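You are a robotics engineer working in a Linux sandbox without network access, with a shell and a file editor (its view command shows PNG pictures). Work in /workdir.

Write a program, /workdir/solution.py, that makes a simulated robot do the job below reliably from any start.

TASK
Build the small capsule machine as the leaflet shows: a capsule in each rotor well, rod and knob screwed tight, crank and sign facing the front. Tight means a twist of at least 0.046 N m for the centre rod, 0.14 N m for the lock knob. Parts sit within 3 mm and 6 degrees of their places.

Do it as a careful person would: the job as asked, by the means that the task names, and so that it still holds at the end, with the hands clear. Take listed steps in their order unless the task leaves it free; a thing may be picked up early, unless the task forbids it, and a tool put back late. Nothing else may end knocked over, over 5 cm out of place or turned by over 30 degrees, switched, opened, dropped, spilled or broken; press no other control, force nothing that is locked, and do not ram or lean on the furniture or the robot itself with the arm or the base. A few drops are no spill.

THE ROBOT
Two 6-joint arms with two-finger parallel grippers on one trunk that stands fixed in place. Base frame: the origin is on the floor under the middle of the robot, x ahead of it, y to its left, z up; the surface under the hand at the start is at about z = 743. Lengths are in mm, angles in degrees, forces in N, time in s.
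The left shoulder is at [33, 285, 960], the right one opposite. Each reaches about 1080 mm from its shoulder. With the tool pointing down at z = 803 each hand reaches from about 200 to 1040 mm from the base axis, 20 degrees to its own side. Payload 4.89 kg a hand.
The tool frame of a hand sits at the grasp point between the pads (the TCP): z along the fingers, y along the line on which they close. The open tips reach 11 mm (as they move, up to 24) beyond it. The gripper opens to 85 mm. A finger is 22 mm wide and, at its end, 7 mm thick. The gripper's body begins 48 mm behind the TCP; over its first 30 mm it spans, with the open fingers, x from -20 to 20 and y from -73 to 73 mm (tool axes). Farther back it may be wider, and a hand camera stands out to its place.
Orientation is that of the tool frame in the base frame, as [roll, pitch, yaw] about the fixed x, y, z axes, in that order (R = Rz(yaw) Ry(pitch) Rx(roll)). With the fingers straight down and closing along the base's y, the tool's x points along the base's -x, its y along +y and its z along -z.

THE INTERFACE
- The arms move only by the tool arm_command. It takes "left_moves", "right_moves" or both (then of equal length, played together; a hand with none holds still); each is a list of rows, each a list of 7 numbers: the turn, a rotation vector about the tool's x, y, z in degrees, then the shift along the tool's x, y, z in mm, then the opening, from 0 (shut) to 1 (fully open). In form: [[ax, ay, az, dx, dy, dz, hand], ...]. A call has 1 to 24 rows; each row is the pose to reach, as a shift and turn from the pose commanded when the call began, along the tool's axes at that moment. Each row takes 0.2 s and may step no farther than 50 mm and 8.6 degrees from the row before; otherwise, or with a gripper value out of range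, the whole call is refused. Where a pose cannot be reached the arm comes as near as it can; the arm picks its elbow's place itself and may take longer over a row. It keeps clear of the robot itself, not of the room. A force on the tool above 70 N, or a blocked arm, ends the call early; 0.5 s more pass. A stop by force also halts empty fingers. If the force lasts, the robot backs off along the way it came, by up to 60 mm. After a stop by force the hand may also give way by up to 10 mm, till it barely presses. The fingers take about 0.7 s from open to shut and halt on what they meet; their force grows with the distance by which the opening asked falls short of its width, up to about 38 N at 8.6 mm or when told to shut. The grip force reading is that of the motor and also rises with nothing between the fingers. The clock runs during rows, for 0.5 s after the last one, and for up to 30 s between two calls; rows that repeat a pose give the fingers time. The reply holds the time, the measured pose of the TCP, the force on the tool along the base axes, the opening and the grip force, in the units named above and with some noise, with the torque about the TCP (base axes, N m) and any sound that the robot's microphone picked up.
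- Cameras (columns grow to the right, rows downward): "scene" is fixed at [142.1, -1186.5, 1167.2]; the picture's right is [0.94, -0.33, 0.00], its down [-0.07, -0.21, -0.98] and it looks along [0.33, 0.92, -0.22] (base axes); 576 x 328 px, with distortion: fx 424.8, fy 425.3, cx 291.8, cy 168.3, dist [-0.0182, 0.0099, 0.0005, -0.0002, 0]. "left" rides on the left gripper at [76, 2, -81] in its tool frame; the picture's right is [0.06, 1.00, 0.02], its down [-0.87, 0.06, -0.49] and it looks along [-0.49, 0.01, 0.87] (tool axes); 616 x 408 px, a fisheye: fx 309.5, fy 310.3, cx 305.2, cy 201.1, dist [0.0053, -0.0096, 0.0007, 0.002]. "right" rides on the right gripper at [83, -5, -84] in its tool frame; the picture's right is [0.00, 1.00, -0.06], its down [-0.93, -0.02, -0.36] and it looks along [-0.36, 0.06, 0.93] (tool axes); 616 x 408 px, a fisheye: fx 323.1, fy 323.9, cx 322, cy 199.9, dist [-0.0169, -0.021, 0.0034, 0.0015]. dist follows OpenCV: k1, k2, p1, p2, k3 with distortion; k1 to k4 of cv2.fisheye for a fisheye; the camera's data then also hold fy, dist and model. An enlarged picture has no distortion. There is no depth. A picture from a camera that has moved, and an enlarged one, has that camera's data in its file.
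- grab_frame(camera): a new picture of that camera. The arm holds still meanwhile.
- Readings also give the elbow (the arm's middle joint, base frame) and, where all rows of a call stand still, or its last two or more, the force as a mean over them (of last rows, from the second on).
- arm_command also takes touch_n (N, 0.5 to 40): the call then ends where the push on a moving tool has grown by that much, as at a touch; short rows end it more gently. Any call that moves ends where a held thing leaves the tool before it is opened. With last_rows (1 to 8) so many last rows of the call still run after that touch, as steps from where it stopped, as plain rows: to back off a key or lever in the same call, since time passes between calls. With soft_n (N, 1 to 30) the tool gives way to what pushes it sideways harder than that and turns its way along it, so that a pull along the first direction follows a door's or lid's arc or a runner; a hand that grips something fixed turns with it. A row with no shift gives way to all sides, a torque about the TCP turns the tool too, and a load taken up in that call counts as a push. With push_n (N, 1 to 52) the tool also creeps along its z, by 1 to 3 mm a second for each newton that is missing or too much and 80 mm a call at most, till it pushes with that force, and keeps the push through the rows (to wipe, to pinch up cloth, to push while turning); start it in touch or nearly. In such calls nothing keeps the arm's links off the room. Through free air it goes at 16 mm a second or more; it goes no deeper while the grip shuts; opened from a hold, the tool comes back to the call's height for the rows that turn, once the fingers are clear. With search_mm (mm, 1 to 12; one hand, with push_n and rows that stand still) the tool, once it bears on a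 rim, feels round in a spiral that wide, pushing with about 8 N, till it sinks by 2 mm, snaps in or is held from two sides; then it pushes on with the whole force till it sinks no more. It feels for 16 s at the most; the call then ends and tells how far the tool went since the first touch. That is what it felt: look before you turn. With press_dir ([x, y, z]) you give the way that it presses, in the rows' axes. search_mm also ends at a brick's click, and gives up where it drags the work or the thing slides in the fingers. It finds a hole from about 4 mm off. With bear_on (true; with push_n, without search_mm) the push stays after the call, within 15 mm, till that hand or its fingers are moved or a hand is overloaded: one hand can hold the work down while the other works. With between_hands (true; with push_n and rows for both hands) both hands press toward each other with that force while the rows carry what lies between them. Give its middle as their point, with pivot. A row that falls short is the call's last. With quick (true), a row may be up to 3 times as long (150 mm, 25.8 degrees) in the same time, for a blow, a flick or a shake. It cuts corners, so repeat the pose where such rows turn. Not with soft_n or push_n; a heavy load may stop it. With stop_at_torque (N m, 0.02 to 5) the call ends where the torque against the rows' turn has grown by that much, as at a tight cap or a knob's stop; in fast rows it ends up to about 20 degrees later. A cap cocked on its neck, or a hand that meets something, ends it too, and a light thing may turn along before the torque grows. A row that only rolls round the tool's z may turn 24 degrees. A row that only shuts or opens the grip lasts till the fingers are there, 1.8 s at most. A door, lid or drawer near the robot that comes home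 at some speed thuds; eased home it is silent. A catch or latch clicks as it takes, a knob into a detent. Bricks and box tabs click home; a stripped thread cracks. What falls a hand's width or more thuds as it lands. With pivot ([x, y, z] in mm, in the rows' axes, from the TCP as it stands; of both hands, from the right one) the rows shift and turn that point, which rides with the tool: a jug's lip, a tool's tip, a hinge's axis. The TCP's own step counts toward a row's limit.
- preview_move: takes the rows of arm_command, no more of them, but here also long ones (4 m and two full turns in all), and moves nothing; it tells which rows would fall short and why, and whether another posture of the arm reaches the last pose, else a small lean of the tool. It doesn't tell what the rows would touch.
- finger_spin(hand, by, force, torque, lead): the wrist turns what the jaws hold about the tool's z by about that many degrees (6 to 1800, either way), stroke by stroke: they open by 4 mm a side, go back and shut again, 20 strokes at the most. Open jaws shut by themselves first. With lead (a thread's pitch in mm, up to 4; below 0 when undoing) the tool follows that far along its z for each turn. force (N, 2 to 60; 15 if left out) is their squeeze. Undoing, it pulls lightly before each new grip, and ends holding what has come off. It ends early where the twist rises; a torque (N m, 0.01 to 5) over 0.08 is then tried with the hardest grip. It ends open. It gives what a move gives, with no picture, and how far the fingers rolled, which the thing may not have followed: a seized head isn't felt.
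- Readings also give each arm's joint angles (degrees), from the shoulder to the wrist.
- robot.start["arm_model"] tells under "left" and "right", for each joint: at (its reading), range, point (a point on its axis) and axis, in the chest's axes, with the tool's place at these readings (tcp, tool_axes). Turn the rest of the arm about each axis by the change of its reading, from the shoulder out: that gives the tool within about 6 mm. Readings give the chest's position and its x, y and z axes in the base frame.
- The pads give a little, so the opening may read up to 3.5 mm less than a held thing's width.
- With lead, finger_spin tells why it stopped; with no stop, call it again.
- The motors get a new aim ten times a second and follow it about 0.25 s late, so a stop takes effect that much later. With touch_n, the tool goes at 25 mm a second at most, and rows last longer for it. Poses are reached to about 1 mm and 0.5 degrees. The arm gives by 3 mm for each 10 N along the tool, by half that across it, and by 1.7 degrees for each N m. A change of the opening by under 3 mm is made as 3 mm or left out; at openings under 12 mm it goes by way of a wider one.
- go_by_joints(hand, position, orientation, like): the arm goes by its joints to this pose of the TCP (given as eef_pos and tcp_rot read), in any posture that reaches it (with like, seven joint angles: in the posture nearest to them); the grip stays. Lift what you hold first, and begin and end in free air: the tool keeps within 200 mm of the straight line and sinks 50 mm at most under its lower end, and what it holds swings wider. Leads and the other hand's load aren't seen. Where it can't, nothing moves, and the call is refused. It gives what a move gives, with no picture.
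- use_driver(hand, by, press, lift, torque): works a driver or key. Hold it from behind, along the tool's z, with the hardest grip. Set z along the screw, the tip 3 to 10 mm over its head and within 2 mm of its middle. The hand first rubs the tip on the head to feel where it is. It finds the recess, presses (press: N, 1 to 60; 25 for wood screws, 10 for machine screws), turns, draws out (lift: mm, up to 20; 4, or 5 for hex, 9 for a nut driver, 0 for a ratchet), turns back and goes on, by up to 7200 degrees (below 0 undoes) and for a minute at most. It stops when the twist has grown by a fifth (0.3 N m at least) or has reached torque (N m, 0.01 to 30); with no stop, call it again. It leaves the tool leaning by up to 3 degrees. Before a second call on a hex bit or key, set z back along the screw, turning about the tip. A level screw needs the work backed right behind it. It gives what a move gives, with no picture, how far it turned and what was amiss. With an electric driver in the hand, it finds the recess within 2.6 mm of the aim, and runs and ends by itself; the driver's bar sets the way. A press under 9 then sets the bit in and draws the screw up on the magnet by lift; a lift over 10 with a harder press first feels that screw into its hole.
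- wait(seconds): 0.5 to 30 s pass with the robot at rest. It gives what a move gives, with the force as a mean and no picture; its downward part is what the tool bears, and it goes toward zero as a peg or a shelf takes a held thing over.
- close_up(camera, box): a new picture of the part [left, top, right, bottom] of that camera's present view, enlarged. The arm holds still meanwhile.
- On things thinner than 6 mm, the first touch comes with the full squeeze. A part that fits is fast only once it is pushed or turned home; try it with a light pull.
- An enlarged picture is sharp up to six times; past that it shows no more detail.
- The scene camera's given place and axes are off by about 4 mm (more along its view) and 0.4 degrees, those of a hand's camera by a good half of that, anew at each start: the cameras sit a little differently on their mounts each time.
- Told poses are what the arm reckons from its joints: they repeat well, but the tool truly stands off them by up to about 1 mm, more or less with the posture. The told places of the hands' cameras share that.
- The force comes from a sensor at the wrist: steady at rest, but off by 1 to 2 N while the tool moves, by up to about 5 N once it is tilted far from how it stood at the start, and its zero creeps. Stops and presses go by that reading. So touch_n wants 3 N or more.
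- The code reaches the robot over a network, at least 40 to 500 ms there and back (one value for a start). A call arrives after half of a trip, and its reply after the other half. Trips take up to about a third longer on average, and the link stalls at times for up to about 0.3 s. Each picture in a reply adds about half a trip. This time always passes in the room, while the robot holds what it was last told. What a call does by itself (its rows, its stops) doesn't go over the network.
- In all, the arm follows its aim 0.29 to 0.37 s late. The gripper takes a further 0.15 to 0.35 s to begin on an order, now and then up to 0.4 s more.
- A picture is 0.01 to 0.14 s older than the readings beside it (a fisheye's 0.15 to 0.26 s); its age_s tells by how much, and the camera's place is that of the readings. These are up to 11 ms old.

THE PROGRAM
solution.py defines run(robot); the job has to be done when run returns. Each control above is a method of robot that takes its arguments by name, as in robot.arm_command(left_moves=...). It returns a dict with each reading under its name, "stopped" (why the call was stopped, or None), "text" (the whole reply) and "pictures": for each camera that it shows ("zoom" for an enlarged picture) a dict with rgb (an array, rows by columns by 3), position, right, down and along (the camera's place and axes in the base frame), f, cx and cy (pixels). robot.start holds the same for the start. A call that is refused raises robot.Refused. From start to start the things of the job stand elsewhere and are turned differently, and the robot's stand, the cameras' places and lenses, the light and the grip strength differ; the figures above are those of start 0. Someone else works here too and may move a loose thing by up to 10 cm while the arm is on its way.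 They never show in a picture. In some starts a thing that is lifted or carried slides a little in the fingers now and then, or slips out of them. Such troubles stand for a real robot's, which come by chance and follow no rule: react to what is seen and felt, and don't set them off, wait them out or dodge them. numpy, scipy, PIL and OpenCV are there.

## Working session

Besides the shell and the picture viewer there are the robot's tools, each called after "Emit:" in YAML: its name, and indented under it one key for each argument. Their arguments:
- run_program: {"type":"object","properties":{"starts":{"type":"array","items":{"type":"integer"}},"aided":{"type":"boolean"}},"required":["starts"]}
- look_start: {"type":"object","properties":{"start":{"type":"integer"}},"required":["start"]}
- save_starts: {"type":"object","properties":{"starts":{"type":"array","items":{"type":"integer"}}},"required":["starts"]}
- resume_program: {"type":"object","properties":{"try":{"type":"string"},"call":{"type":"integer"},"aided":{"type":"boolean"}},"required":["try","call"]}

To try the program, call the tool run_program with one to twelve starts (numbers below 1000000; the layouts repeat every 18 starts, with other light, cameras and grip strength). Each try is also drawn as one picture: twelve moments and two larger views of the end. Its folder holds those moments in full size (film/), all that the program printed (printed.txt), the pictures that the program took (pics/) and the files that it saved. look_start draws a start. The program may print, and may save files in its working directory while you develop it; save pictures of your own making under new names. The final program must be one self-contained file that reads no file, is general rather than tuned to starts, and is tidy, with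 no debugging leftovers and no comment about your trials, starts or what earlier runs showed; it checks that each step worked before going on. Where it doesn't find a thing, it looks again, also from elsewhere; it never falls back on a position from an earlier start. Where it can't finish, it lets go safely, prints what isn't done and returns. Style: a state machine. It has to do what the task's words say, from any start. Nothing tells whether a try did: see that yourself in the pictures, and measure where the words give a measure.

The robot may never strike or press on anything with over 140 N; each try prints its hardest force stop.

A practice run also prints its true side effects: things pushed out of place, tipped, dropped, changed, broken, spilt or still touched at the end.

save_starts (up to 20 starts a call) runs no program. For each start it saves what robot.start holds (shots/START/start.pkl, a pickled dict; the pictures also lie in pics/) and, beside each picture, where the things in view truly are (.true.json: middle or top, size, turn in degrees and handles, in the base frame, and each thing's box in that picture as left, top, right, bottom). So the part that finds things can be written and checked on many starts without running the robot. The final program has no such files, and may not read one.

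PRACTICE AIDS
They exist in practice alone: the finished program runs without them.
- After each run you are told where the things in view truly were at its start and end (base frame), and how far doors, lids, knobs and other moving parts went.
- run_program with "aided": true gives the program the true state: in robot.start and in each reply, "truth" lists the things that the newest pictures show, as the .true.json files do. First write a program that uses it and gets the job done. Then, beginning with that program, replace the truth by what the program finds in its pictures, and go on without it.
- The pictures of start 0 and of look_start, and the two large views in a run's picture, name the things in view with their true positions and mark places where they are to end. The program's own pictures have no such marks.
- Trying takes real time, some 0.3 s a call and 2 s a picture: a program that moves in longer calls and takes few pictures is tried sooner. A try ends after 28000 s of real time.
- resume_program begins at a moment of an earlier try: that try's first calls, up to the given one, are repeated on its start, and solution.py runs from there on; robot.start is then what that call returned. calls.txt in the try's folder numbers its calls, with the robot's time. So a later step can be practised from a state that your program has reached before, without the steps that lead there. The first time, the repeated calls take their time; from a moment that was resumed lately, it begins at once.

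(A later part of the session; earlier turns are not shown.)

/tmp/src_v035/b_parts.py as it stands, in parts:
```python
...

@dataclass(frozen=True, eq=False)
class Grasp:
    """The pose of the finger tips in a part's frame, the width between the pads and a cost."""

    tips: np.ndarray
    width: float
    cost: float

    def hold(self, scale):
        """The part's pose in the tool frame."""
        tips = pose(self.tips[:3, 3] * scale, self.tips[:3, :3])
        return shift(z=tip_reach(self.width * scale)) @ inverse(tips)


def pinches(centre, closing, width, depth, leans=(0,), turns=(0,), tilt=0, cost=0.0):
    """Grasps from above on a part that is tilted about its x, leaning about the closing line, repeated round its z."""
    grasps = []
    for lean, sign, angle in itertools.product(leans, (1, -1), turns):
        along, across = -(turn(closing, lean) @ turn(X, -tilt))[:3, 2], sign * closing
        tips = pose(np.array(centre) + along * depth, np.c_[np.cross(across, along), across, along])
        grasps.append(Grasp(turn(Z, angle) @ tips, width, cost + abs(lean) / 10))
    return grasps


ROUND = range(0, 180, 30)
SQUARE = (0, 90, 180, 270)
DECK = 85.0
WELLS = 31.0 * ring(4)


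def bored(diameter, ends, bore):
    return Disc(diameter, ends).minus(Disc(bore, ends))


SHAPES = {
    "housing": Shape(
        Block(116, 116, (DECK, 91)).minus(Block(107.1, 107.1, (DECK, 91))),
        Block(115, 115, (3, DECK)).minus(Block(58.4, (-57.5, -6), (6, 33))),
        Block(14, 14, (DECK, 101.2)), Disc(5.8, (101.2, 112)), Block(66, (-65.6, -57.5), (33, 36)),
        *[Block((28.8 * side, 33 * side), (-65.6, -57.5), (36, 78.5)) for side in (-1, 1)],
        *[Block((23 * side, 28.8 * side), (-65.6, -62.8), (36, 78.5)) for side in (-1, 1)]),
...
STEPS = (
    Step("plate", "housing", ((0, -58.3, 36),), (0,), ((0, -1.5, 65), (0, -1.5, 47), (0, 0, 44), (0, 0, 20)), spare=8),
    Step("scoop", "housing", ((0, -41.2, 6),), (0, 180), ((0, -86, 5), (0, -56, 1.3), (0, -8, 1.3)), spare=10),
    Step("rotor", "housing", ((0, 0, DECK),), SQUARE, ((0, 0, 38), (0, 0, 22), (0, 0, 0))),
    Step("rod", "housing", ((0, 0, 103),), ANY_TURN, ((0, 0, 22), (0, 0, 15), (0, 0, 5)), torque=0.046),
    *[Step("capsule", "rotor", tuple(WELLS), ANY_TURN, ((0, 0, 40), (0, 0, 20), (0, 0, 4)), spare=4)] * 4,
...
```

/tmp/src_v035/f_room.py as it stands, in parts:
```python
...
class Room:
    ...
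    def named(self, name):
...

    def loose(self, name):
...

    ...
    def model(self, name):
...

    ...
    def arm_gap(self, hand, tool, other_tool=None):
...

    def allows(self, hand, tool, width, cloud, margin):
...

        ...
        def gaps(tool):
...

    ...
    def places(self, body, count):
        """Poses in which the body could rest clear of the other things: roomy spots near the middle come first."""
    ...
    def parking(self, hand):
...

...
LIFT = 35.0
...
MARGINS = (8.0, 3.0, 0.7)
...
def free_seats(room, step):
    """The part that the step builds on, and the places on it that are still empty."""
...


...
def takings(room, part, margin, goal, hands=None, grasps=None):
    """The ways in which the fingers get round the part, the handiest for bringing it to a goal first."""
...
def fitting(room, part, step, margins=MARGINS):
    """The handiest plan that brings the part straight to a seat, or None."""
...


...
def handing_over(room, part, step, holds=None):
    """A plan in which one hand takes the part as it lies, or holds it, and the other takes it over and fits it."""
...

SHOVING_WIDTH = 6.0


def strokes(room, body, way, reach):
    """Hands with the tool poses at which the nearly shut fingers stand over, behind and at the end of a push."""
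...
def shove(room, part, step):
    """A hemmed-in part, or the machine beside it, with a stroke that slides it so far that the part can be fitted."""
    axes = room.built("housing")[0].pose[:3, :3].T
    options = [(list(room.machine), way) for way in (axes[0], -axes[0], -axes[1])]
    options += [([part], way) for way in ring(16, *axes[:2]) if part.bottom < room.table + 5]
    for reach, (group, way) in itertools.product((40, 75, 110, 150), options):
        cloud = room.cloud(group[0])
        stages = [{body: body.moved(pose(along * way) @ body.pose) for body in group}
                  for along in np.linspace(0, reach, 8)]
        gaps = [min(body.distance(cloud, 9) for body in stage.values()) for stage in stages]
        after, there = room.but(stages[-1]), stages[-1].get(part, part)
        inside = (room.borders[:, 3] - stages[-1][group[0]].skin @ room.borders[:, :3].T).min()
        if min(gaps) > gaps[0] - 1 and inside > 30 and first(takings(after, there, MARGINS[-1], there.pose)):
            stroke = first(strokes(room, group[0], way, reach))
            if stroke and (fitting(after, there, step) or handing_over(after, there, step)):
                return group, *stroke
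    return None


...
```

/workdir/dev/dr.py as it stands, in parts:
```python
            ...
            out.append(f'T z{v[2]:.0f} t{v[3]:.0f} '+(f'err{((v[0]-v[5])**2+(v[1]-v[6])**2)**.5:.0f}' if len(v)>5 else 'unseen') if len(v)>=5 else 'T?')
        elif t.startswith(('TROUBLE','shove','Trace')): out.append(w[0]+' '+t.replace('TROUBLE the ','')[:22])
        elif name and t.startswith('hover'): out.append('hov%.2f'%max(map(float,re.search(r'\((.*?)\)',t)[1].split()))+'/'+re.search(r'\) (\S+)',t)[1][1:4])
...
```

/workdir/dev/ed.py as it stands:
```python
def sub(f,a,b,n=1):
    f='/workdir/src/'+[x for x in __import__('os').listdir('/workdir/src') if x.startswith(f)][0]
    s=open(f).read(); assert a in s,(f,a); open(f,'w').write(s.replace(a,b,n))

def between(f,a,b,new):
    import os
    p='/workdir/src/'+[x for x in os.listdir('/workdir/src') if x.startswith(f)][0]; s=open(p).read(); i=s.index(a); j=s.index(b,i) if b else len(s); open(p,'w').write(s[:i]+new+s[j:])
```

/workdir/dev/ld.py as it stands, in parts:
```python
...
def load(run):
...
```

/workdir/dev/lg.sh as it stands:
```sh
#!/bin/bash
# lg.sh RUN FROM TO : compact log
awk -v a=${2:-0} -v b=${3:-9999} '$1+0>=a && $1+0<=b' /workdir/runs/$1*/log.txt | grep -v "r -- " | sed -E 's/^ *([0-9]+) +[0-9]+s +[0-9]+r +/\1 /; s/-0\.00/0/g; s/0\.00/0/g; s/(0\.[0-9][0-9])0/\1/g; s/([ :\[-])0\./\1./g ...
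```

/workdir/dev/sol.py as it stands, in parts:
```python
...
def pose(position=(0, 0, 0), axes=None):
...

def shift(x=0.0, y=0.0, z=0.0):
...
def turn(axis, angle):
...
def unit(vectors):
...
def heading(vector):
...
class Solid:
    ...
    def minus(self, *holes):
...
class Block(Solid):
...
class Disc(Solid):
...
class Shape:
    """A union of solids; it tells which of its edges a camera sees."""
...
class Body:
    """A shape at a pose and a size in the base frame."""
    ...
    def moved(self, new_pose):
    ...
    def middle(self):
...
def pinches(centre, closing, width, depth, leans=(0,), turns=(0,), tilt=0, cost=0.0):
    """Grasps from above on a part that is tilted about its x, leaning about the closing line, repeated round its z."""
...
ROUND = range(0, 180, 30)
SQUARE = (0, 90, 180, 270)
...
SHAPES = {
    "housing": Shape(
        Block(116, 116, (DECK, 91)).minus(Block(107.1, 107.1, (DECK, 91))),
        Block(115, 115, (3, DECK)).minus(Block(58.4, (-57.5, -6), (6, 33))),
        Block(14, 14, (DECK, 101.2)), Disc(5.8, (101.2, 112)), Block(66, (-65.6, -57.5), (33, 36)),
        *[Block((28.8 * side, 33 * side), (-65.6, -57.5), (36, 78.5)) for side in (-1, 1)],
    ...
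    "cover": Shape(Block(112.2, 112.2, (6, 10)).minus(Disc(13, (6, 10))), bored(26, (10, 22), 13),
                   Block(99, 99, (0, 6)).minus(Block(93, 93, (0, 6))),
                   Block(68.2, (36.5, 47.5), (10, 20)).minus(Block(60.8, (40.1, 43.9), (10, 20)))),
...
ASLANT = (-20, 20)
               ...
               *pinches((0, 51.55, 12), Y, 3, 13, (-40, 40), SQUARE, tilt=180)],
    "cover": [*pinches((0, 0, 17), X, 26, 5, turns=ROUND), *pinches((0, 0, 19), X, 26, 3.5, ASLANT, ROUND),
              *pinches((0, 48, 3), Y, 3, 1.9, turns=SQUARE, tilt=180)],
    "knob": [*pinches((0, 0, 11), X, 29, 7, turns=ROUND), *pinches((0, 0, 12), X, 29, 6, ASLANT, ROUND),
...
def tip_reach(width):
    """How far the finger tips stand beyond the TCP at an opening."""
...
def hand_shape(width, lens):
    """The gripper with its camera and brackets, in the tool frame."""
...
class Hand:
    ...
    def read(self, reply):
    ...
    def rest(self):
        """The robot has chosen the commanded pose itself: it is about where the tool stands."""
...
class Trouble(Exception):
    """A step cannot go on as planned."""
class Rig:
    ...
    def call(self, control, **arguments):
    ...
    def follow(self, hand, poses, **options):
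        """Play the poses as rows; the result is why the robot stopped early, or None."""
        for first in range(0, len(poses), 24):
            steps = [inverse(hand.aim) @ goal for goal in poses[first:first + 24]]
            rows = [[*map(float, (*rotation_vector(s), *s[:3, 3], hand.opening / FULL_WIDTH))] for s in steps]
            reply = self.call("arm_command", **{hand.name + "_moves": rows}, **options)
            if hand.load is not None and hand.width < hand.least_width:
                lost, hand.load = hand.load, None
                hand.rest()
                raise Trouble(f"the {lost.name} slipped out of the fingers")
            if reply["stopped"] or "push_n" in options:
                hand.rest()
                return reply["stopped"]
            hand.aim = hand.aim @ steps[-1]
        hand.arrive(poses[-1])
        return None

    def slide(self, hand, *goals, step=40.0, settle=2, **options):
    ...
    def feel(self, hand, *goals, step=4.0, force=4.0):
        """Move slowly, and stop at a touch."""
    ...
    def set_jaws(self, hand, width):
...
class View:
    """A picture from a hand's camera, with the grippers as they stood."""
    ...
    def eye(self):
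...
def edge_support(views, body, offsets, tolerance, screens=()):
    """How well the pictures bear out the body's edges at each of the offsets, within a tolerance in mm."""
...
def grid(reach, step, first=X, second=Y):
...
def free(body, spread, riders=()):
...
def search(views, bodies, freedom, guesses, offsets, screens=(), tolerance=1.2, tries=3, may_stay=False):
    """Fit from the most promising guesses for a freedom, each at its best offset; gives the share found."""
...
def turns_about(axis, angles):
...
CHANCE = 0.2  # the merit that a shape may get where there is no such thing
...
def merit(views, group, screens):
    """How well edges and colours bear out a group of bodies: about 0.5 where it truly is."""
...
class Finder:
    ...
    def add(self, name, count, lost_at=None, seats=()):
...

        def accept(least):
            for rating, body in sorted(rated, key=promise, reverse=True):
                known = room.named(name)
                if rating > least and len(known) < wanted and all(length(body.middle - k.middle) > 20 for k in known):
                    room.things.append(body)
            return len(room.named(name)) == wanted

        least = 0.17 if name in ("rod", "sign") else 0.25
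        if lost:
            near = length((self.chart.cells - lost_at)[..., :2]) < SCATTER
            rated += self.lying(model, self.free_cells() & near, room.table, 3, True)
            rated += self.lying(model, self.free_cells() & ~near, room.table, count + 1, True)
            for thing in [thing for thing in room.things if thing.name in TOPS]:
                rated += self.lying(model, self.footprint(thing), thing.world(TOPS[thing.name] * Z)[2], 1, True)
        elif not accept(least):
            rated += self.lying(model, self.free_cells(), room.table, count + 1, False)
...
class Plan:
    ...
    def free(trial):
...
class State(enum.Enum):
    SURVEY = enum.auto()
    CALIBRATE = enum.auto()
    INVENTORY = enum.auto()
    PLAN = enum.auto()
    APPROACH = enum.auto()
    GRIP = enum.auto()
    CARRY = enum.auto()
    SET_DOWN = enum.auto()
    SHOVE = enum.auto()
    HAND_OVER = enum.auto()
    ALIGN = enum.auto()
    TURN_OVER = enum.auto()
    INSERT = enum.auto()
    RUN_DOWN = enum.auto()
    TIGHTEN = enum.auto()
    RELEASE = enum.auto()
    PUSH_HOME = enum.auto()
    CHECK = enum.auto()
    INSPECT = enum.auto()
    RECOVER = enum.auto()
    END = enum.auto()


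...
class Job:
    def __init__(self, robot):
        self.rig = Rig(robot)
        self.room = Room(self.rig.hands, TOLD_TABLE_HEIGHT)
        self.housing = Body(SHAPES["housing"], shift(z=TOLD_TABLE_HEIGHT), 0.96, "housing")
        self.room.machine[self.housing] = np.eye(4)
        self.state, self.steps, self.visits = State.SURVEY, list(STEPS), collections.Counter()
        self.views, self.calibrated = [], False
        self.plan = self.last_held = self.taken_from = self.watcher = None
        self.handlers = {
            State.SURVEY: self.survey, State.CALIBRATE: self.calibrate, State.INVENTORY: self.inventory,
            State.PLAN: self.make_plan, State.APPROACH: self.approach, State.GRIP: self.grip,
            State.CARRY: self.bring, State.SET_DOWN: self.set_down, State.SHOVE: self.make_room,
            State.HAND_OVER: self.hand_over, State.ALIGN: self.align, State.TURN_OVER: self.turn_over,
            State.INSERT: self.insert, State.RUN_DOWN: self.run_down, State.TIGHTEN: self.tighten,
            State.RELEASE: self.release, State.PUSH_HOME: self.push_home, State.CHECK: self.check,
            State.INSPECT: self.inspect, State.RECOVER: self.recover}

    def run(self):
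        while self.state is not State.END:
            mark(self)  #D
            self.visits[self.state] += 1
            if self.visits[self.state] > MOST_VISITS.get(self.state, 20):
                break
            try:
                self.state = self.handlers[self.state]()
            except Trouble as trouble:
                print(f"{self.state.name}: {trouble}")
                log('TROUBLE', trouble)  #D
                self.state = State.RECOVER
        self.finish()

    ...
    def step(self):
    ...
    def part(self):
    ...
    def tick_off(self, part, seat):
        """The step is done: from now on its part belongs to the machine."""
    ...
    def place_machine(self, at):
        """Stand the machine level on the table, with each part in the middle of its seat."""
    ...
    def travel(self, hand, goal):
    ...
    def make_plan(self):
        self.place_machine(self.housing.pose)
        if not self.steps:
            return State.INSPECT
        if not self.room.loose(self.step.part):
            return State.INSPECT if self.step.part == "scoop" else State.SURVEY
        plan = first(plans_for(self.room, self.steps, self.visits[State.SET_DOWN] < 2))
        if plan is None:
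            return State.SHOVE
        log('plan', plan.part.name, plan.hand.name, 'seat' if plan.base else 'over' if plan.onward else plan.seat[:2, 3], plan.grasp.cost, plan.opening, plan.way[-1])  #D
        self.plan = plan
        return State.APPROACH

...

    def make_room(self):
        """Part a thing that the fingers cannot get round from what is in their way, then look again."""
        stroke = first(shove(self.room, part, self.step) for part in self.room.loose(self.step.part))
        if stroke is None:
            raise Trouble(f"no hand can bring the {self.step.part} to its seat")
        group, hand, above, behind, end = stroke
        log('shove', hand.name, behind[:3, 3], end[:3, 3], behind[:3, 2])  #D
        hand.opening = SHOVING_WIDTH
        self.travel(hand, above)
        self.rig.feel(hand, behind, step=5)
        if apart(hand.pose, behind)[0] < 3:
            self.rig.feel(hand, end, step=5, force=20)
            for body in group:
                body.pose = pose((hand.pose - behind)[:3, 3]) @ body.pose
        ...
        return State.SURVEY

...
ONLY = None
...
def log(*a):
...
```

View /workdir/runs/037_start145/film.png

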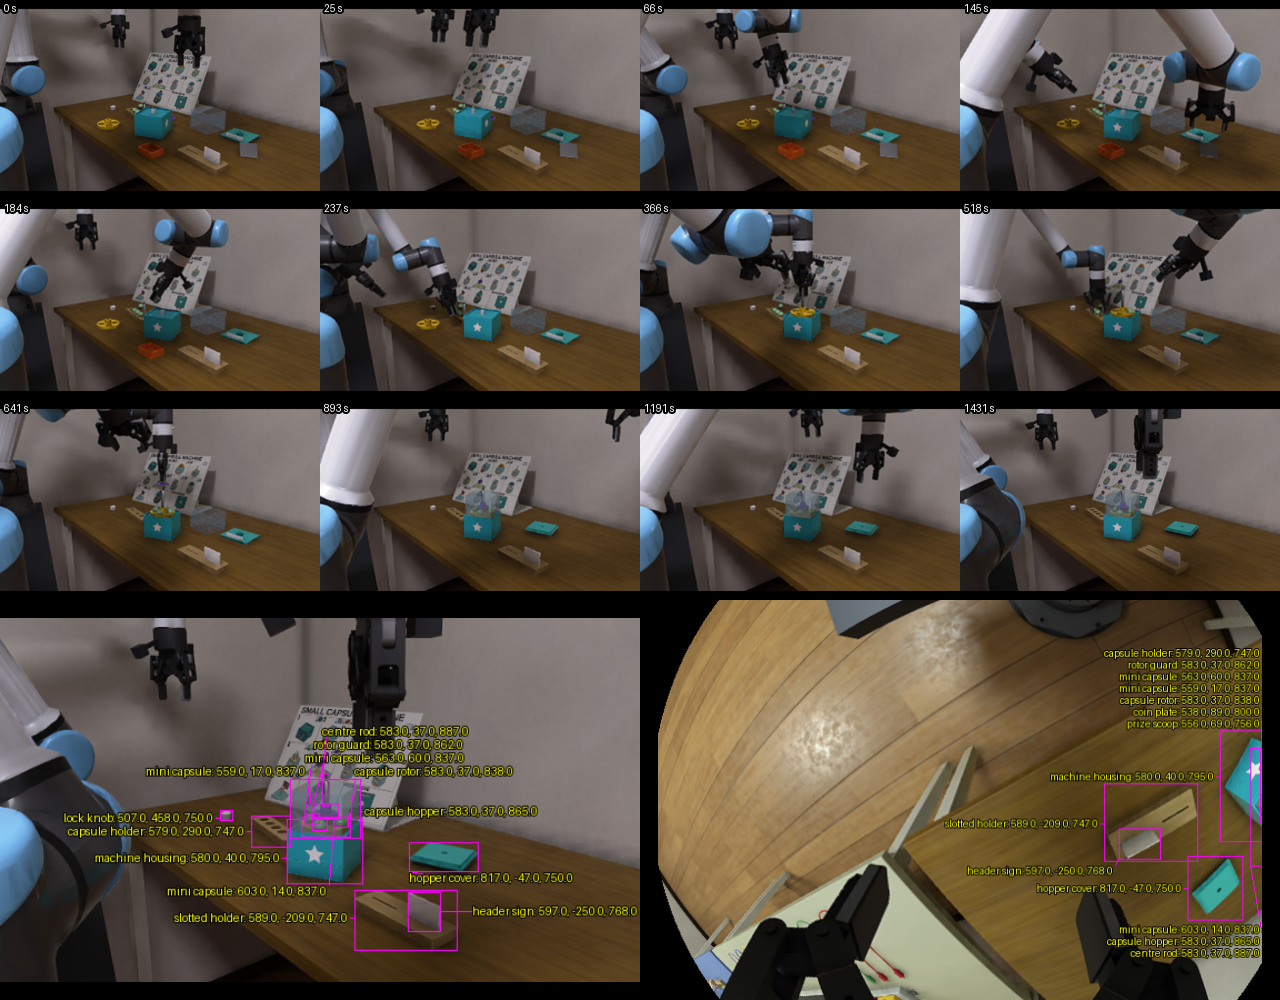

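```bash
cd /workdir/runs/037_start145 && ls; ls pics | wc -l; ls pics | head -8; grep -n "grab_frame" calls.txt | sed -n '9,22p'; cat /workdir/build.py
```

```text
calls.txt
film
film.png
pics
printed.txt
solution.py
386
000_left.json
000_left.png
000_right.json
000_right.png
000_scene.json
000_scene.png
001_left.json
001_left.png
16:16 22.1 s grab_frame
18:18 24.8 s grab_frame
264:264 725.7 s grab_frame
266:266 728.7 s grab_frame
268:268 731.5 s grab_frame
270:270 734.3 s grab_frame
272:272 737.4 s grab_frame
274:274 740.4 s grab_frame
276:276 743.2 s grab_frame
278:278 746.0 s grab_frame
286:286 802.1 s grab_frame
288:288 806.9 s grab_frame
290:290 809.7 s grab_frame
292:292 812.6 s grab_frame
"""build.py [final | offline | only=a,b | resume=RUNDIR:CALL | extra=FILE]: joins src/ into solution.py (and dev/sol.py)."""
import glob,sys,pickle,zlib,base64
fs=sorted(glob.glob('/workdir/src/[a-y]_*.py')); src=''.join(open(f).read() for f in fs)
opt=dict(a.split('=') for a in sys.argv if '=' in a); resume=None
if 'resume' in opt:
    d,n=opt['resume'].split(':'); d=glob.glob(f'/workdir/runs/{d}*')[0]
    st=[s for s in pickle.load(open(d+'/states.pkl','rb')) if s[0]==int(n)][0]; print('resume',d,st[:2])
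    resume=base64.b64encode(zlib.compress(pickle.dumps((pickle.load(open(d+'/keep.pkl','rb'))[0],st[0],st[2])))).decode()
dev=src+f"\nONLY = {opt['only'].split(',') if 'only' in opt else None}\nRESUME = {resume!r}\n"+open('/workdir/src/z_dev.py').read()
open('/workdir/dev/sol.py','w').write(dev)
if 'extra' in opt: dev+=open(opt['extra']).read()
if 'final' in sys.argv: out=''.join(l for l in src.splitlines(True) if not l.rstrip().endswith('#D'))
else: out=dev
if 'offline' not in sys.argv: open('/workdir/solution.py','w').write(out)
compile(out,'solution.py','exec')
```

```bash
cd /workdir/runs/037_start145 && sed -n 278,286p calls.txt; ls pics | grep png | sed -n '95,112p' | tr '\n' ' '; python3 - <<'E'
import glob,json
fs=sorted(glob.glob('pics/*zoom*.json')); print(fs[-3:]); print(open(fs[-1]).read()[:700])
import cv2,numpy as np
ims=[cv2.imread(f.replace('.json','.png')) for f in fs[-3:]]
print([i.shape for i in ims])
cv2.imwrite('/tmp/c145.jpg',np.hstack([cv2.resize(i,(520,520))[::-1,::-1] for i in ims]))
E
```

```text
278 746.0 s grab_frame
279 761.8 s arm_command
280 762.0 s close_up
281 765.4 s arm_command
282 765.6 s close_up
283 769.1 s arm_command
284 769.3 s close_up
285 801.9 s arm_command
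286 802.1 s grab_frame
300_left.png 302_right.png 304_left.png 306_right.png 308_left.png 310_right.png 312_left.png 314_right.png 317_zoom.png 319_zoom.png 321_zoom.png 323_left.png 326_right.png 328_left.png 330_right.png 332_left.png 334_right.png 336_left.png ['pics/502_zoom.json', 'pics/504_zoom.json', 'pics/506_zoom.json']
{"position": [767.1, -220.6, 1065.5], "right": [-0.9583, -0.277, -0.0703], "down": [-0.2805, 0.8643, 0.4176], "along": [-0.0549, 0.4199, -0.9059], "f": 599.4, "cx": 309.2, "cy": 309.7, "age_s": 0.174}
[(616, 616, 3), (616, 616, 3), (616, 616, 3)]
```

View /tmp/c145.jpg

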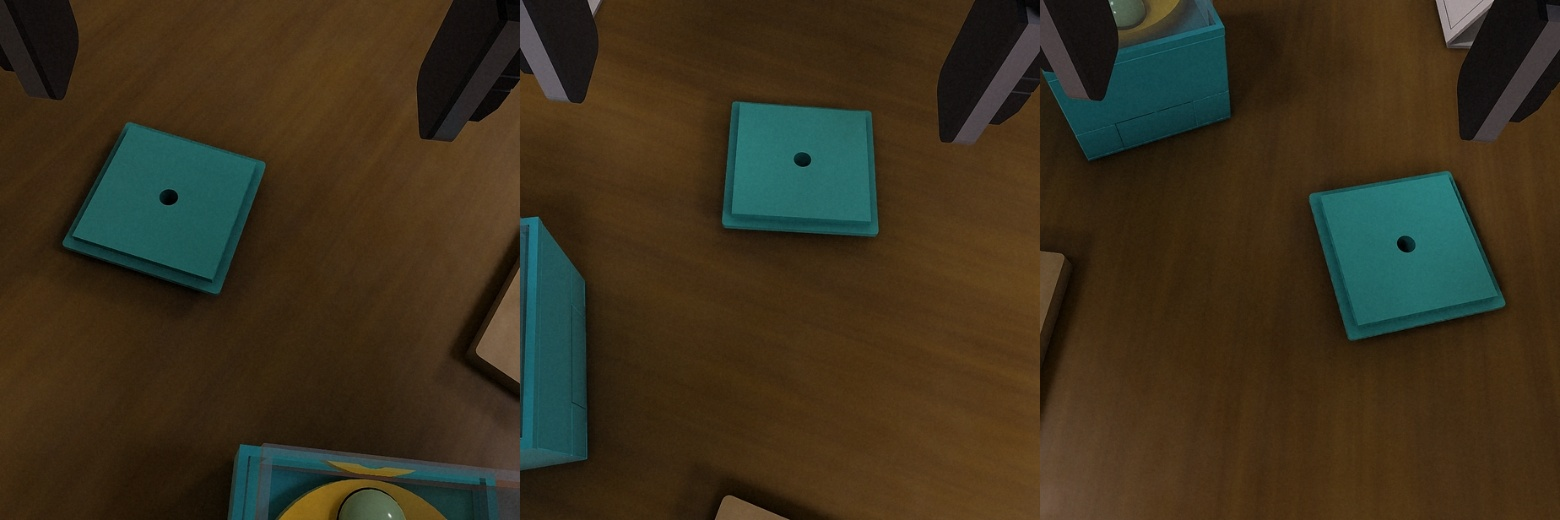

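Emit:
save_starts:
  starts: [145]

```text
shots/145: start.pkl, pics/000_scene.true.json, pics/000_right.true.json, pics/000_left.true.json
```

```bash
cd /workdir/dev && export OMP_NUM_THREADS=1 && python3 - <<'E'
from ed import *
sub('b_','Block(99, 99, (0, 6)).minus(Block(93, 93, (0, 6))),','Block(99, 99, (0, 6)).minus(Disc(13, (0, 6))),')
sub('b_''',''', *pinches((0, 0, 19), X, 26, 3.5, ASLANT, ROUND),
              *pinches((0, 48, 3), Y, 3, 1.9, turns=SQUARE, tilt=180)],''',''', *pinches((0, 0, 19), X, 26, 3.5, ASLANT, ROUND)],''')
E
cd .. && python3 build.py offline && cd dev && cat > t38.py <<'E'
from sol import *
import sol,glob,json,types
fs=sorted(glob.glob('/workdir/runs/037_start145/pics/*zoom*.json'))[-3:]
class H:
    mount_error=np.eye(4); pose=shift(z=5000); width=85
    def body(s): return Body(hand_shape(85,(80,0,-80)),s.pose)
h=H(); views=[View(dict(json.load(open(f)),rgb=cv2.imread(f.replace('.json','.png'))[...,::-1].copy()),h,[h]) for f in fs]
old=Shape(*SHAPES['cover'].solids[:2],Block(99,99,(0,6)).minus(Block(93,93,(0,6))),SHAPES['cover'].solids[3])
for shape in (old,SHAPES['cover']):
    b=Body(shape,pose((817,-47,761))@turn(Z,119)@turn(X,180),0.99,'cover')
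    s=search(views,[b],free(b,(5,5,5,3,3,5,0.03)),turns_about(Z,range(-4,5,2)),grid(6,1))
    print(round(s,2),round(merit(views,[b],()),2),edge_support(views,b,np.zeros((1,3)),1.5),b.middle,b.pose[:3,2],b.scale)
E
python3 t38.py
```

```text
0.42 0.29 [0.41] [817.6  -45.82 750.63] [ 0. -0. -1.] 0.9819390167859606
0.61 0.41 [0.57] [817.88 -45.8  750.01] [-0.01  0.   -1.  ] 0.985308678373736
```

```bash
cd /workdir/dev && export OMP_NUM_THREADS=1 && grep -c "Disc(13, (0, 6))" ../src/b_parts.py && ! grep -q "class Tipping" ../src/f_room.py && python3 - <<'E'
from ed import *
sub('e_','least = 0.17 if name in ("rod", "sign") else 0.25','least = 0.17 if name in ("rod", "sign") else CHANCE if lost else 0.25')
sub('f_','''SHOVING_WIDTH = 6.0
''','''@dataclass
class Tipping:
    """The tool poses that swing the cover about a hinge on the table, with one finger under its opposite edge."""

    hand: Hand
    hinge: np.ndarray
    radius: float
    roll: float
    opening: float

    def tool(self, angle):
        tips = self.hinge @ turn(Y, angle) @ shift(-self.radius, 0, 5) @ turn(Y, 90 + max(0, 45 - angle))
        tool = tips @ turn(Z, self.roll) @ shift(z=-tip_reach(self.opening))
        return shift(z=max(0.0, self.hinge[2, 3] + 1 - self.hand.body(tool, self.opening).bottom)) @ tool

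    def low_way(self):
        """In under the edge and half way up, while the cover only rests on the finger."""
        before = pose(-25 * self.hinge[:3, 0]) @ self.tool(0)
        return [shift(z=LIFT) @ before, before, *map(self.tool, (0, 20, 33, 45))]

    def high_way(self):
        """From half way up to upright, while the jaws are shut."""
        return [self.tool(angle) for angle in (45, 60, 75, 90)]

    def hanging(self):
        return pose(15 * Z - 0.6 * self.radius * self.hinge[:3, 0]) @ self.tool(90)


def flipping(room, part):
    """For a cover that lies upside down: how to tip it up, and how to lay it down turned round. Otherwise None."""
    if part.name != "cover" or part.pose[2, 2] > -0.9:
        return None
    cloud, half, foot = room.cloud(part), part.shape.high[0] * part.scale, pose((*part.middle[:2], part.bottom))
    hinges = [foot @ turn(Z, heading(part.pose[:3, 0]) + side) @ shift(half + 12) for side in SQUARE]
    pairs = [(Tipping(hand, hinge, 2 * half - 8, roll, 28), Tipping(hand, hinge, 2 * half - 20, -roll, 40))
             for hand, hinge, roll in itertools.product(room.hands, hinges, (90, -90))]
    pairs.sort(key=lambda pair: unit(pair[0].hand.base - part.middle) @ pair[0].hinge[:3, 0])
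    return first(pair for pair in pairs
                 if all(room.allows(move.hand, tool, move.opening, cloud, 2)
                        and room.arm_gap(move.hand, tool, room.parking(move.hand.other)) > 15
                        for move in pair for tool in (*move.low_way(), *move.high_way(), move.hanging())))


SHOVING_WIDTH = 6.0
''')
sub('f_','''        if min(gaps) > gaps[0] - 1 and inside > 30 and first(takings(after, there, MARGINS[-1], there.pose)):
            stroke = first(strokes(room, group[0], way, reach))
            if stroke and (fitting(after, there, step) or handing_over(after, there, step)):
                return group, *stroke
''','''        if min(gaps) > gaps[0] - 1 and inside > 30:
            flips_there = flipping(after, there)
            if flips_there or first(takings(after, there, MARGINS[-1], there.pose)):
                stroke = first(strokes(room, group[0], way, reach))
                if stroke and (flips_there or fitting(after, there, step) or handing_over(after, there, step)):
                    return group, *stroke
''')
sub('g_','''    SHOVE = enum.auto()
''','''    FLIP = enum.auto()
    SHOVE = enum.auto()
''')
between('g_','            State.CARRY: self.bring,','\n    def run(self):','''            State.CARRY: self.bring, State.SET_DOWN: self.set_down, State.FLIP: self.flip,
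            State.SHOVE: self.make_room, State.HAND_OVER: self.hand_over, State.ALIGN: self.align,
            State.TURN_OVER: self.turn_over, State.INSERT: self.insert, State.RUN_DOWN: self.run_down,
            State.TIGHTEN: self.tighten, State.RELEASE: self.release, State.PUSH_HOME: self.push_home,
            State.CHECK: self.check, State.INSPECT: self.inspect, State.RECOVER: self.recover}
''')
sub('g_','''        if plan is None:
            return State.SHOVE
''','''        if plan is None:
            return State.FLIP if flipping(self.room, self.room.loose(self.step.part)[0]) else State.SHOVE
''')
sub('g_','''    def make_room(self):''','''    def flip(self):
        """The upturned cover is wider than the jaws: stand it on edge, turn it round and lay it down again."""
        rig, (up, down) = self.rig, flipping(self.room, self.room.loose("cover")[0])
        hand, (above, *way) = up.hand, up.low_way()
        hand.opening = up.opening
        self.travel(hand, above)
        rig.feel(hand, shift(z=-5) @ way[0], step=1, force=3)
        over_table = shift(z=hand.pose[2, 3] - way[0][2, 3] + 0.7)
        log('flip', hand.name, over_table[2, 3], up.hinge[:3, 0])  #D
        rig.slide(hand, *[over_table @ tool for tool in way], step=4)
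        rig.set_jaws(hand, 0)
        log('edge', hand.width, hand.force)  #D
        if hand.width < 2:
            raise Trouble("the fingers missed the cover's edge")
        rig.feel(hand, *up.high_way(), force=15)
        rig.set_jaws(hand, 18)
        rig.feel(hand, hand.aim @ shift(z=up.radius - down.radius))
        rig.set_jaws(hand, 0)
        log('deeper', hand.width, hand.force)  #D
        rig.slide(hand, up.hanging(), down.hanging(), step=10)
        rig.feel(hand, *[shift(z=2) @ tool for tool in down.high_way()[::-1]], force=15)
        rig.set_jaws(hand, down.opening)
        rig.slide(hand, *down.low_way()[::-1], step=4)
        return State.SURVEY

    def make_room(self):''')
E
cat > mk_built.py <<'E'
"""mk_built.py START N: writes x_built.py, which takes up a try of the final build with its first N steps done."""
import pickle,base64,zlib,sys
s=pickle.load(open(f'/workdir/shots/{sys.argv[1]}/start.pkl','rb'))
first=dict(tag='start',start={k:v for k,v in s.items() if k!='pictures'},pics={h:{k:v for k,v in s['pictures'][h].items() if k!='rgb'} for h in ('left','right')})
open('/workdir/dev/x_built.py','w').write(f'''
def run(robot):
    import base64, zlib, types
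    first = pickle.loads(zlib.decompress(base64.b64decode({base64.b64encode(zlib.compress(pickle.dumps(first))).decode()!r})))
    start = dict(first['start'], pictures={{h: dict(p, rgb=np.zeros((408, 616, 3), np.uint8)) for h, p in first['pics'].items()}})
    job = Job(types.SimpleNamespace(start=start)); job.rig.robot = robot; _KEEP.append(first); _JOB.append(job); _N[0] = {sys.argv[3]}
    job.rig.call('wait', seconds=0.5)
    for h in job.rig.hands: h.rest()
    def build():
        job.room.machine = {{job.housing: np.eye(4)}}; job.steps = list(STEPS)
        for _ in range({sys.argv[2]}):
            job.place_machine(job.housing.pose); base, places = free_seats(job.room, job.step)
            job.tick_off(job.room.model(job.step.part), job.room.machine[base] @ pose(places[0]))
        job.place_machine(job.housing.pose)
    def calibrate():
        state = Job.calibrate(job)
        if job.calibrated:
            build(); job.room.things = job.room.named('leaflet') + list(job.room.machine)
            job.last_held = job.room.model(job.step.part).moved(shift({sys.argv[4]}, 900)); job.visits[State.GRIP] = job.visits[State.RECOVER] = 1
        return state
    job.handlers[State.CALIBRATE] = calibrate
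    if ONLY is not None:
        _plan = job.make_plan
        def plan():
            job.steps = [s for s in job.steps if s.part in ONLY]; return _plan()
        job.handlers[State.PLAN] = plan
    try:
        job.run()
    except Exception:
        log(traceback.format_exc()); print(traceback.format_exc()[-300:])
    log('end; left to do:', [s.part for s in job.steps], 'cpu', time.process_time())
    open('log.txt', 'w').write('\\n'.join(_LOG) + '\\n')
    pickle.dump(_KEEP, open('keep.pkl', 'wb')); pickle.dump(_STATES, open('states.pkl', 'wb'))
''')
E
python3 mk_built.py 145 10 262 "800, -90" && cd .. && python3 build.py extra=dev/x_built.py only=cover && sed -n 258,264p runs/037_start145/calls.txt
```

```text
1
258 709.5 s arm_command
259 712.7 s arm_command
260 714.4 s arm_command
261 716.1 s arm_command
262 720.3 s arm_command
263 725.4 s arm_command
264 725.7 s grab_frame
```

Emit:
resume_program:
  try: "037_start145"
  call: 262
  aided: true

```text
start 145: the program ran to its end; ended at 1750 s after 308 calls; force stops 0; side effects: none; picture: runs/039_start145/film.png
truly, at the start (base frame, mm): machine housing middle [560.0, 70.0, 795.0], turned 131.0 degrees; prize scoop middle [467.0, -95.0, 751.0], turned -166.0 degrees; coin plate middle [759.0, -243.0, 748.0], turned 141.0 degrees; capsule rotor middle [415.0, 230.0, 754.0], turned -99.0 degrees; mini capsule middle [647.0, 405.0, 753.0], turned 62.0 degrees; mini capsule middle [578.0, 321.0, 761.0], turned 93.0 degrees; mini capsule middle [579.0, 284.0, 761.0], turned -137.0 degrees; mini capsule middle [579.0, 246.0, 761.0], turned 174.0 degrees; rotor guard middle [706.0, 184.0, 749.0], turned 43.0 degrees; capsule hopper middle [781.0, 3.0, 781.0], turned -176.0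 degrees; hopper cover middle [837.0, -128.0, 750.0], turned 105.0 degrees; header sign middle [597.0, -250.0, 768.0], turned 101.0 degrees; centre rod middle [580.0, 209.0, 789.0], turned 73.0 degrees; lock knob middle [507.0, 458.0, 750.0], turned -77.0 degrees; slotted holder middle [589.0, -209.0, 747.0], turned -79.0 degrees; capsule holder middle [578.0, 290.0, 747.0], turned -89.0 degrees
truly, at the end (base frame, mm): machine housing middle [580.0, 40.0, 795.0], turned -139.0 degrees; prize scoop middle [556.0, 69.0, 756.0], turned -139.0 degrees; coin plate middle [538.0, 89.0, 800.0], turned -139.0 degrees; capsule rotor middle [583.0, 37.0, 838.0], turned -140.0 degrees; mini capsule middle [559.0, 17.0, 837.0], turned 91.0 degrees; mini capsule middle [563.0, 60.0, 837.0], turned 43.0 degrees; mini capsule middle [606.0, 56.0, 837.0], turned -165.0 degrees; mini capsule middle [603.0, 14.0, 837.0], turned 163.0 degrees; rotor guard middle [583.0, 37.0, 862.0], turned 33.0 degrees; capsule hopper middle [583.0, 37.0, 865.0], turned -139.0 degrees; hopper cover middle [817.0, -47.0, 750.0], turned 119.0 degrees; header sign middle [597.0, -250.0, 768.0], turned 101.0 degrees; centre rod middle [583.0, 37.0, 887.0], turned 38.0 degrees; lock knob middle [507.0, 458.0, 750.0], turned -77.0 degrees; capsule holder middle [579.0, 290.0, 747.0], turned -89.0 degrees; slotted holder middle [589.0, -209.0, 747.0], turned -79.0 degrees
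Not done: cover
```

```bash
cd /workdir; dev/lg.sh 039_start145 0 340 150 | head -9; grep -c "r -- CALIBRATE" runs/039_start145/log.txt; grep -c "r -- INVENTORY" runs/039_start145/log.txt; ls runs | tail -3
```

```text
281 leaflet .473 [1065.00 580 710 -365.00]
281 housing .07 ([779.65 -62.98 744.71] -156.3 .941)
297 housing .053 ([786.74 -64.89 744.23] -154.0 .945)
313 housing .359 ([580.65 33.77 742.54] -139.1 .986)
331 locks (0.71 .58 .688 .709 .587 .535 .596 .678)
331 calib .626 .998 [582.64 37.25 732.18] ([1.49 -4.19 3.43 -.43 .10 .14] [-.20 -5.53 .82 -.17 -.08 .15]) -139.5
331 find capsule holder ((0.57 0 3) (0.47 0 3))
331 find sign holder ((0.53 0 2) (0.40 0 1))
331 find knob ((0.50 0 1) (0.21 90 -1) (00 90 0) (00 0 0))
1
10
037_start148
037_start149
039_start145
```

```bash
cd /workdir && cat > dev/x_stop.py <<'E'

Job.make_plan = lambda self: State.END
E
python3 build.py extra=dev/x_stop.py; dev/lg.sh 039_start145 331 380 170 | grep -E "find cover" | head -3
```

```text
338 find cover ((0.25 180 -1) (0.24 -180 -1) (0.20 180 0) (0.05 -1 76))
364 find cover ((0.24 -180 -1) (0.24 -180 -1) (0.19 -180 -1) (0.04 -3 91))
```

Emit:
run_program:
  starts: [145]
  aided: true

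```text
start 145: the program ran to its end; ended at 111 s after 39 calls; force stops 0; side effects: none; picture: runs/040_start145/film.png
truly, at the start (base frame, mm): machine housing middle [560.0, 70.0, 795.0], turned 131.0 degrees; prize scoop middle [467.0, -95.0, 751.0], turned -166.0 degrees; coin plate middle [759.0, -243.0, 748.0], turned 141.0 degrees; capsule rotor middle [415.0, 230.0, 754.0], turned -99.0 degrees; mini capsule middle [647.0, 405.0, 753.0], turned 62.0 degrees; mini capsule middle [578.0, 321.0, 761.0], turned 93.0 degrees; mini capsule middle [579.0, 284.0, 761.0], turned -137.0 degrees; mini capsule middle [579.0, 246.0, 761.0], turned 174.0 degrees; rotor guard middle [706.0, 184.0, 749.0], turned 43.0 degrees; capsule hopper middle [781.0, 3.0, 781.0], turned -176.0 degrees; hopper cover middle [837.0, -128.0, 750.0], turned 105.0 degrees; header sign middle [597.0, -250.0, 768.0], turned 101.0 degrees; centre rod middle [580.0, 209.0, 789.0], turned 73.0 degrees; lock knob middle [507.0, 458.0, 750.0], turned -77.0 degrees; slotted holder middle [589.0, -209.0, 747.0], turned -79.0 degrees; capsule holder middle [578.0, 290.0, 747.0], turned -89.0 degrees
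truly, at the end (base frame, mm): machine housing middle [560.0, 70.0, 795.0], turned 131.0 degrees; prize scoop middle [467.0, -95.0, 751.0], turned -166.0 degrees; coin plate middle [759.0, -243.0, 748.0], turned 141.0 degrees; capsule rotor middle [415.0, 230.0, 754.0], turned -99.0 degrees; mini capsule middle [647.0, 405.0, 753.0], turned 62.0 degrees; mini capsule middle [578.0, 321.0, 761.0], turned 93.0 degrees; mini capsule middle [579.0, 284.0, 761.0], turned -137.0 degrees; mini capsule middle [579.0, 246.0, 761.0], turned 174.0 degrees; rotor guard middle [706.0, 184.0, 749.0], turned 43.0 degrees; capsule hopper middle [781.0, 3.0, 781.0], turned -176.0 degrees; hopper cover middle [837.0, -128.0, 750.0], turned 105.0 degrees; header sign middle [597.0, -250.0, 768.0], turned 101.0 degrees; centre rod middle [580.0, 209.0, 789.0], turned 73.0 degrees; lock knob middle [507.0, 458.0, 750.0], turned -77.0 degrees; capsule holder middle [578.0, 290.0, 747.0], turned -89.0 degrees; slotted holder middle [589.0, -209.0, 747.0], turned -79.0 degrees
The machine is built.
```

```bash
cd /workdir && N=$(grep "r -- PLAN" runs/040_start145/log.txt | awk '{print $1}') && cat > dev/x_built.py <<'E'

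_restore = restore
def restore(job, blob):
    _restore(job, blob); _N[0] = 262
    job.rig.call('wait', seconds=0.5)
    for h in job.rig.hands: h.rest()
    job.housing.pose = shift(583, 37, job.room.table) @ turn(Z, -139)
    for _ in range(10):
        job.place_machine(job.housing.pose); base, places = free_seats(job.room, job.step)
        job.tick_off(job.room.loose(job.step.part)[0], job.room.machine[base] @ pose(places[0]))
    job.place_machine(job.housing.pose)
    job.last_held = job.room.model('cover').moved(shift(800, -90, 900)); job.visits[State.GRIP] = job.visits[State.RECOVER] = 1
    job.state = State.SURVEY
E
rm -f dev/mk_built.py; python3 build.py resume=040_start145:$N extra=dev/x_built.py only=cover
```

```text
resume /workdir/runs/040_start145 (36, 'INVENTORY')
```

Emit:
resume_program:
  try: "037_start145"
  call: 262
  aided: true

```text
start 145: the program crashed; ended at 723 s after 1 calls; force stops 0; side effects: wr lid is still touched; picture: runs/041_start145/film.png
truly, at the start (base frame, mm): machine housing middle [560.0, 70.0, 795.0], turned 131.0 degrees; prize scoop middle [467.0, -95.0, 751.0], turned -166.0 degrees; coin plate middle [759.0, -243.0, 748.0], turned 141.0 degrees; capsule rotor middle [415.0, 230.0, 754.0], turned -99.0 degrees; mini capsule middle [647.0, 405.0, 753.0], turned 62.0 degrees; mini capsule middle [578.0, 321.0, 761.0], turned 93.0 degrees; mini capsule middle [579.0, 284.0, 761.0], turned -137.0 degrees; mini capsule middle [579.0, 246.0, 761.0], turned 174.0 degrees; rotor guard middle [706.0, 184.0, 749.0], turned 43.0 degrees; capsule hopper middle [781.0, 3.0, 781.0], turned -176.0 degrees; hopper cover middle [837.0, -128.0, 750.0], turned 105.0 degrees; header sign middle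 [597.0, -250.0, 768.0], turned 101.0 degrees; centre rod middle [580.0, 209.0, 789.0], turned 73.0 degrees; lock knob middle [507.0, 458.0, 750.0], turned -77.0 degrees; slotted holder middle [589.0, -209.0, 747.0], turned -79.0 degrees; capsule holder middle [578.0, 290.0, 747.0], turned -89.0 degrees
truly, at the end (base frame, mm): machine housing middle [580.0, 40.0, 795.0], turned -139.0 degrees; prize scoop middle [556.0, 69.0, 756.0], turned -139.0 degrees; coin plate middle [538.0, 89.0, 800.0], turned -139.0 degrees; capsule rotor middle [583.0, 37.0, 838.0], turned -140.0 degrees; mini capsule middle [559.0, 17.0, 837.0], turned 91.0 degrees; mini capsule middle [563.0, 60.0, 837.0], turned 43.0 degrees; mini capsule middle [606.0, 56.0, 837.0], turned -165.0 degrees; mini capsule middle [603.0, 14.0, 837.0], turned 163.0 degrees; rotor guard middle [583.0, 37.0, 862.0], turned 33.0 degrees; capsule hopper middle [583.0, 37.0, 865.0], turned -139.0 degrees; hopper cover middle [630.0, 6.0, 969.0], turned -162.0 degrees; header sign middle [597.0, -250.0, 768.0], turned 101.0 degrees; centre rod middle [583.0, 37.0, 887.0], turned 38.0 degrees; lock knob middle [507.0, 458.0, 750.0], turned -77.0 degrees; slotted holder middle [589.0, -209.0, 747.0], turned -79.0 degrees; capsule holder middle [579.0, 290.0, 747.0], turned -89.0 degrees
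Traceback (most recent call last):
  File "solution.py", line 2569, in run
    job = Job(types.SimpleNamespace(start=start)); job.rig.robot = robot; restore(job, blob); _KEEP.append(first)
                                                                          ~~~~~~~^^^^^^^^^^^
  File "solution.py", line 2591, in restore
    job.tick_off(job.room.loose(job.step.part)[0], job.room.machine[base] @ pose(places[0]))
                 ~~~~~~~~~~~~~~~~~~~~~~~~~~~~~^^^
IndexError: list index out of range
```

```bash
cd /workdir && ls runs/041_start145/film | tail -4; python3 - <<'E'
import cv2
im=cv2.imread('/workdir/runs/041_start145/film.png'); cv2.imwrite('/tmp/f41.png',im[600:])
E
```

```text
08_723s.png
09_723s.png
10_723s.png
11_723s.png
```

View /tmp/f41.png

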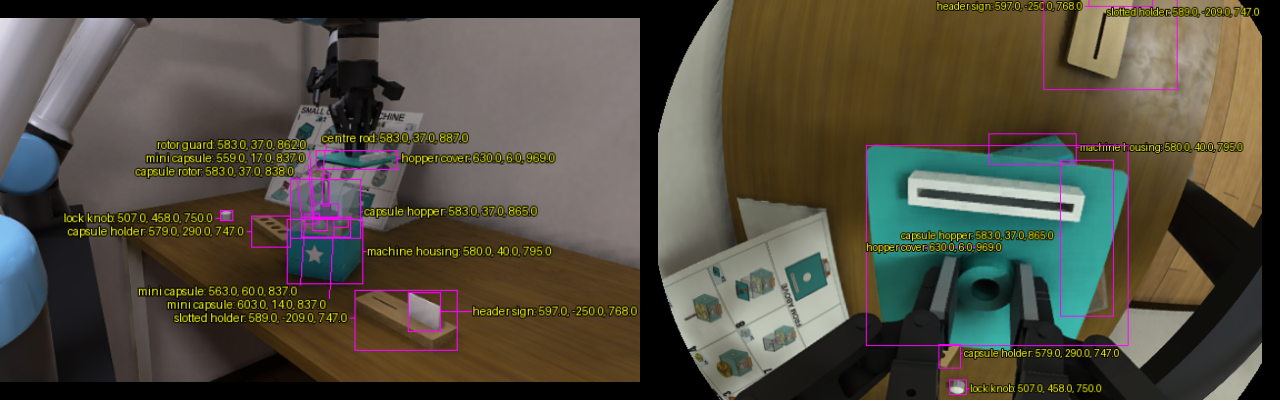

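```bash
cd /workdir && cat > solution.py <<'E'
def run(robot):
    def show(r):
        print([l for l in r['text'].split('\n') if not l.startswith(('left_', 'chest', 'right_joint', 'right_elbow', 'left joints', 'right joints', 'taken', 'head pan')) and 'of its own' not in l])
    show(robot.start)
    for _ in range(2):
        r = robot.wait(seconds=3); print(r['right_gripper_width'], r['right_gripper_force'], r['right_ft_force'])
E
grep -h -B1 "slipped out" runs/0{23,28,35}_*/log.txt | grep -v '^--' | sed -E 's/^ *([0-9]+) +[0-9]+s +[0-9]+r +/\1 /' | cut -c1-135 | paste - - | sed 's/TROUBLE the//; s/slipped out of the fingers//' | tail -14
```

```text
56 > arm_command (stopped in row 4 (right hand): the held thing left the tool; the commanded pose is now the measured one)	56  plate 
45 > arm_command (stopped in row 5 (left hand): the held thing left the tool; the commanded pose is now the measured one)	45  housing 
124 > arm_command (heard: thud stopped in row 8 (left hand): the held thing left the tool; the commanded pose is now the measured one)	124  rotor 
229 > arm_command (heard: thud, thud stopped in row 12 (left hand): the held thing left the tool; the commanded pose is now the measure	229  rod 
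467 > arm_command (heard: thud stopped in row 14 (left hand): the held thing left the tool; the commanded pose is now the measured one)	467  knob 
589 > arm_command (heard: thud stopped in row 13 (right hand): the held thing left the tool; the commanded pose is now the measured one	589  sign 
324 > arm_command (heard: thud stopped in row 8 (left hand): the held thing left the tool; the commanded pose is now the measured one)	324  guard 
356 > arm_command (heard: thud stopped in row 18 (left hand): the held thing left the tool; the commanded pose is now the measured one)	356  guard 
133 > arm_command (stopped in row 6 (right hand): the held thing left the tool; the commanded pose is now the measured one)	133  rotor 
78 > arm_command (heard: thud stopped in row 11 (left hand): the held thing left the tool; the commanded pose is now the measured one)	78  scoop 
223 > arm_command (heard: thud stopped in row 11 (left hand): the held thing left the tool; the commanded pose is now the measured one)	223  guard 
86 > arm_command (heard: thud stopped in row 24 (left hand): the held thing left the tool; the commanded pose is now the measured one)	86  scoop 
360 > arm_command (stopped in row 5 (right hand): the held thing left the tool; the commanded pose is now the measured one)	360  sign 
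291 > arm_command (heard: thud stopped in row 6 (right hand): the held thing left the tool; the commanded pose is now the measured one)	291  cover 
```

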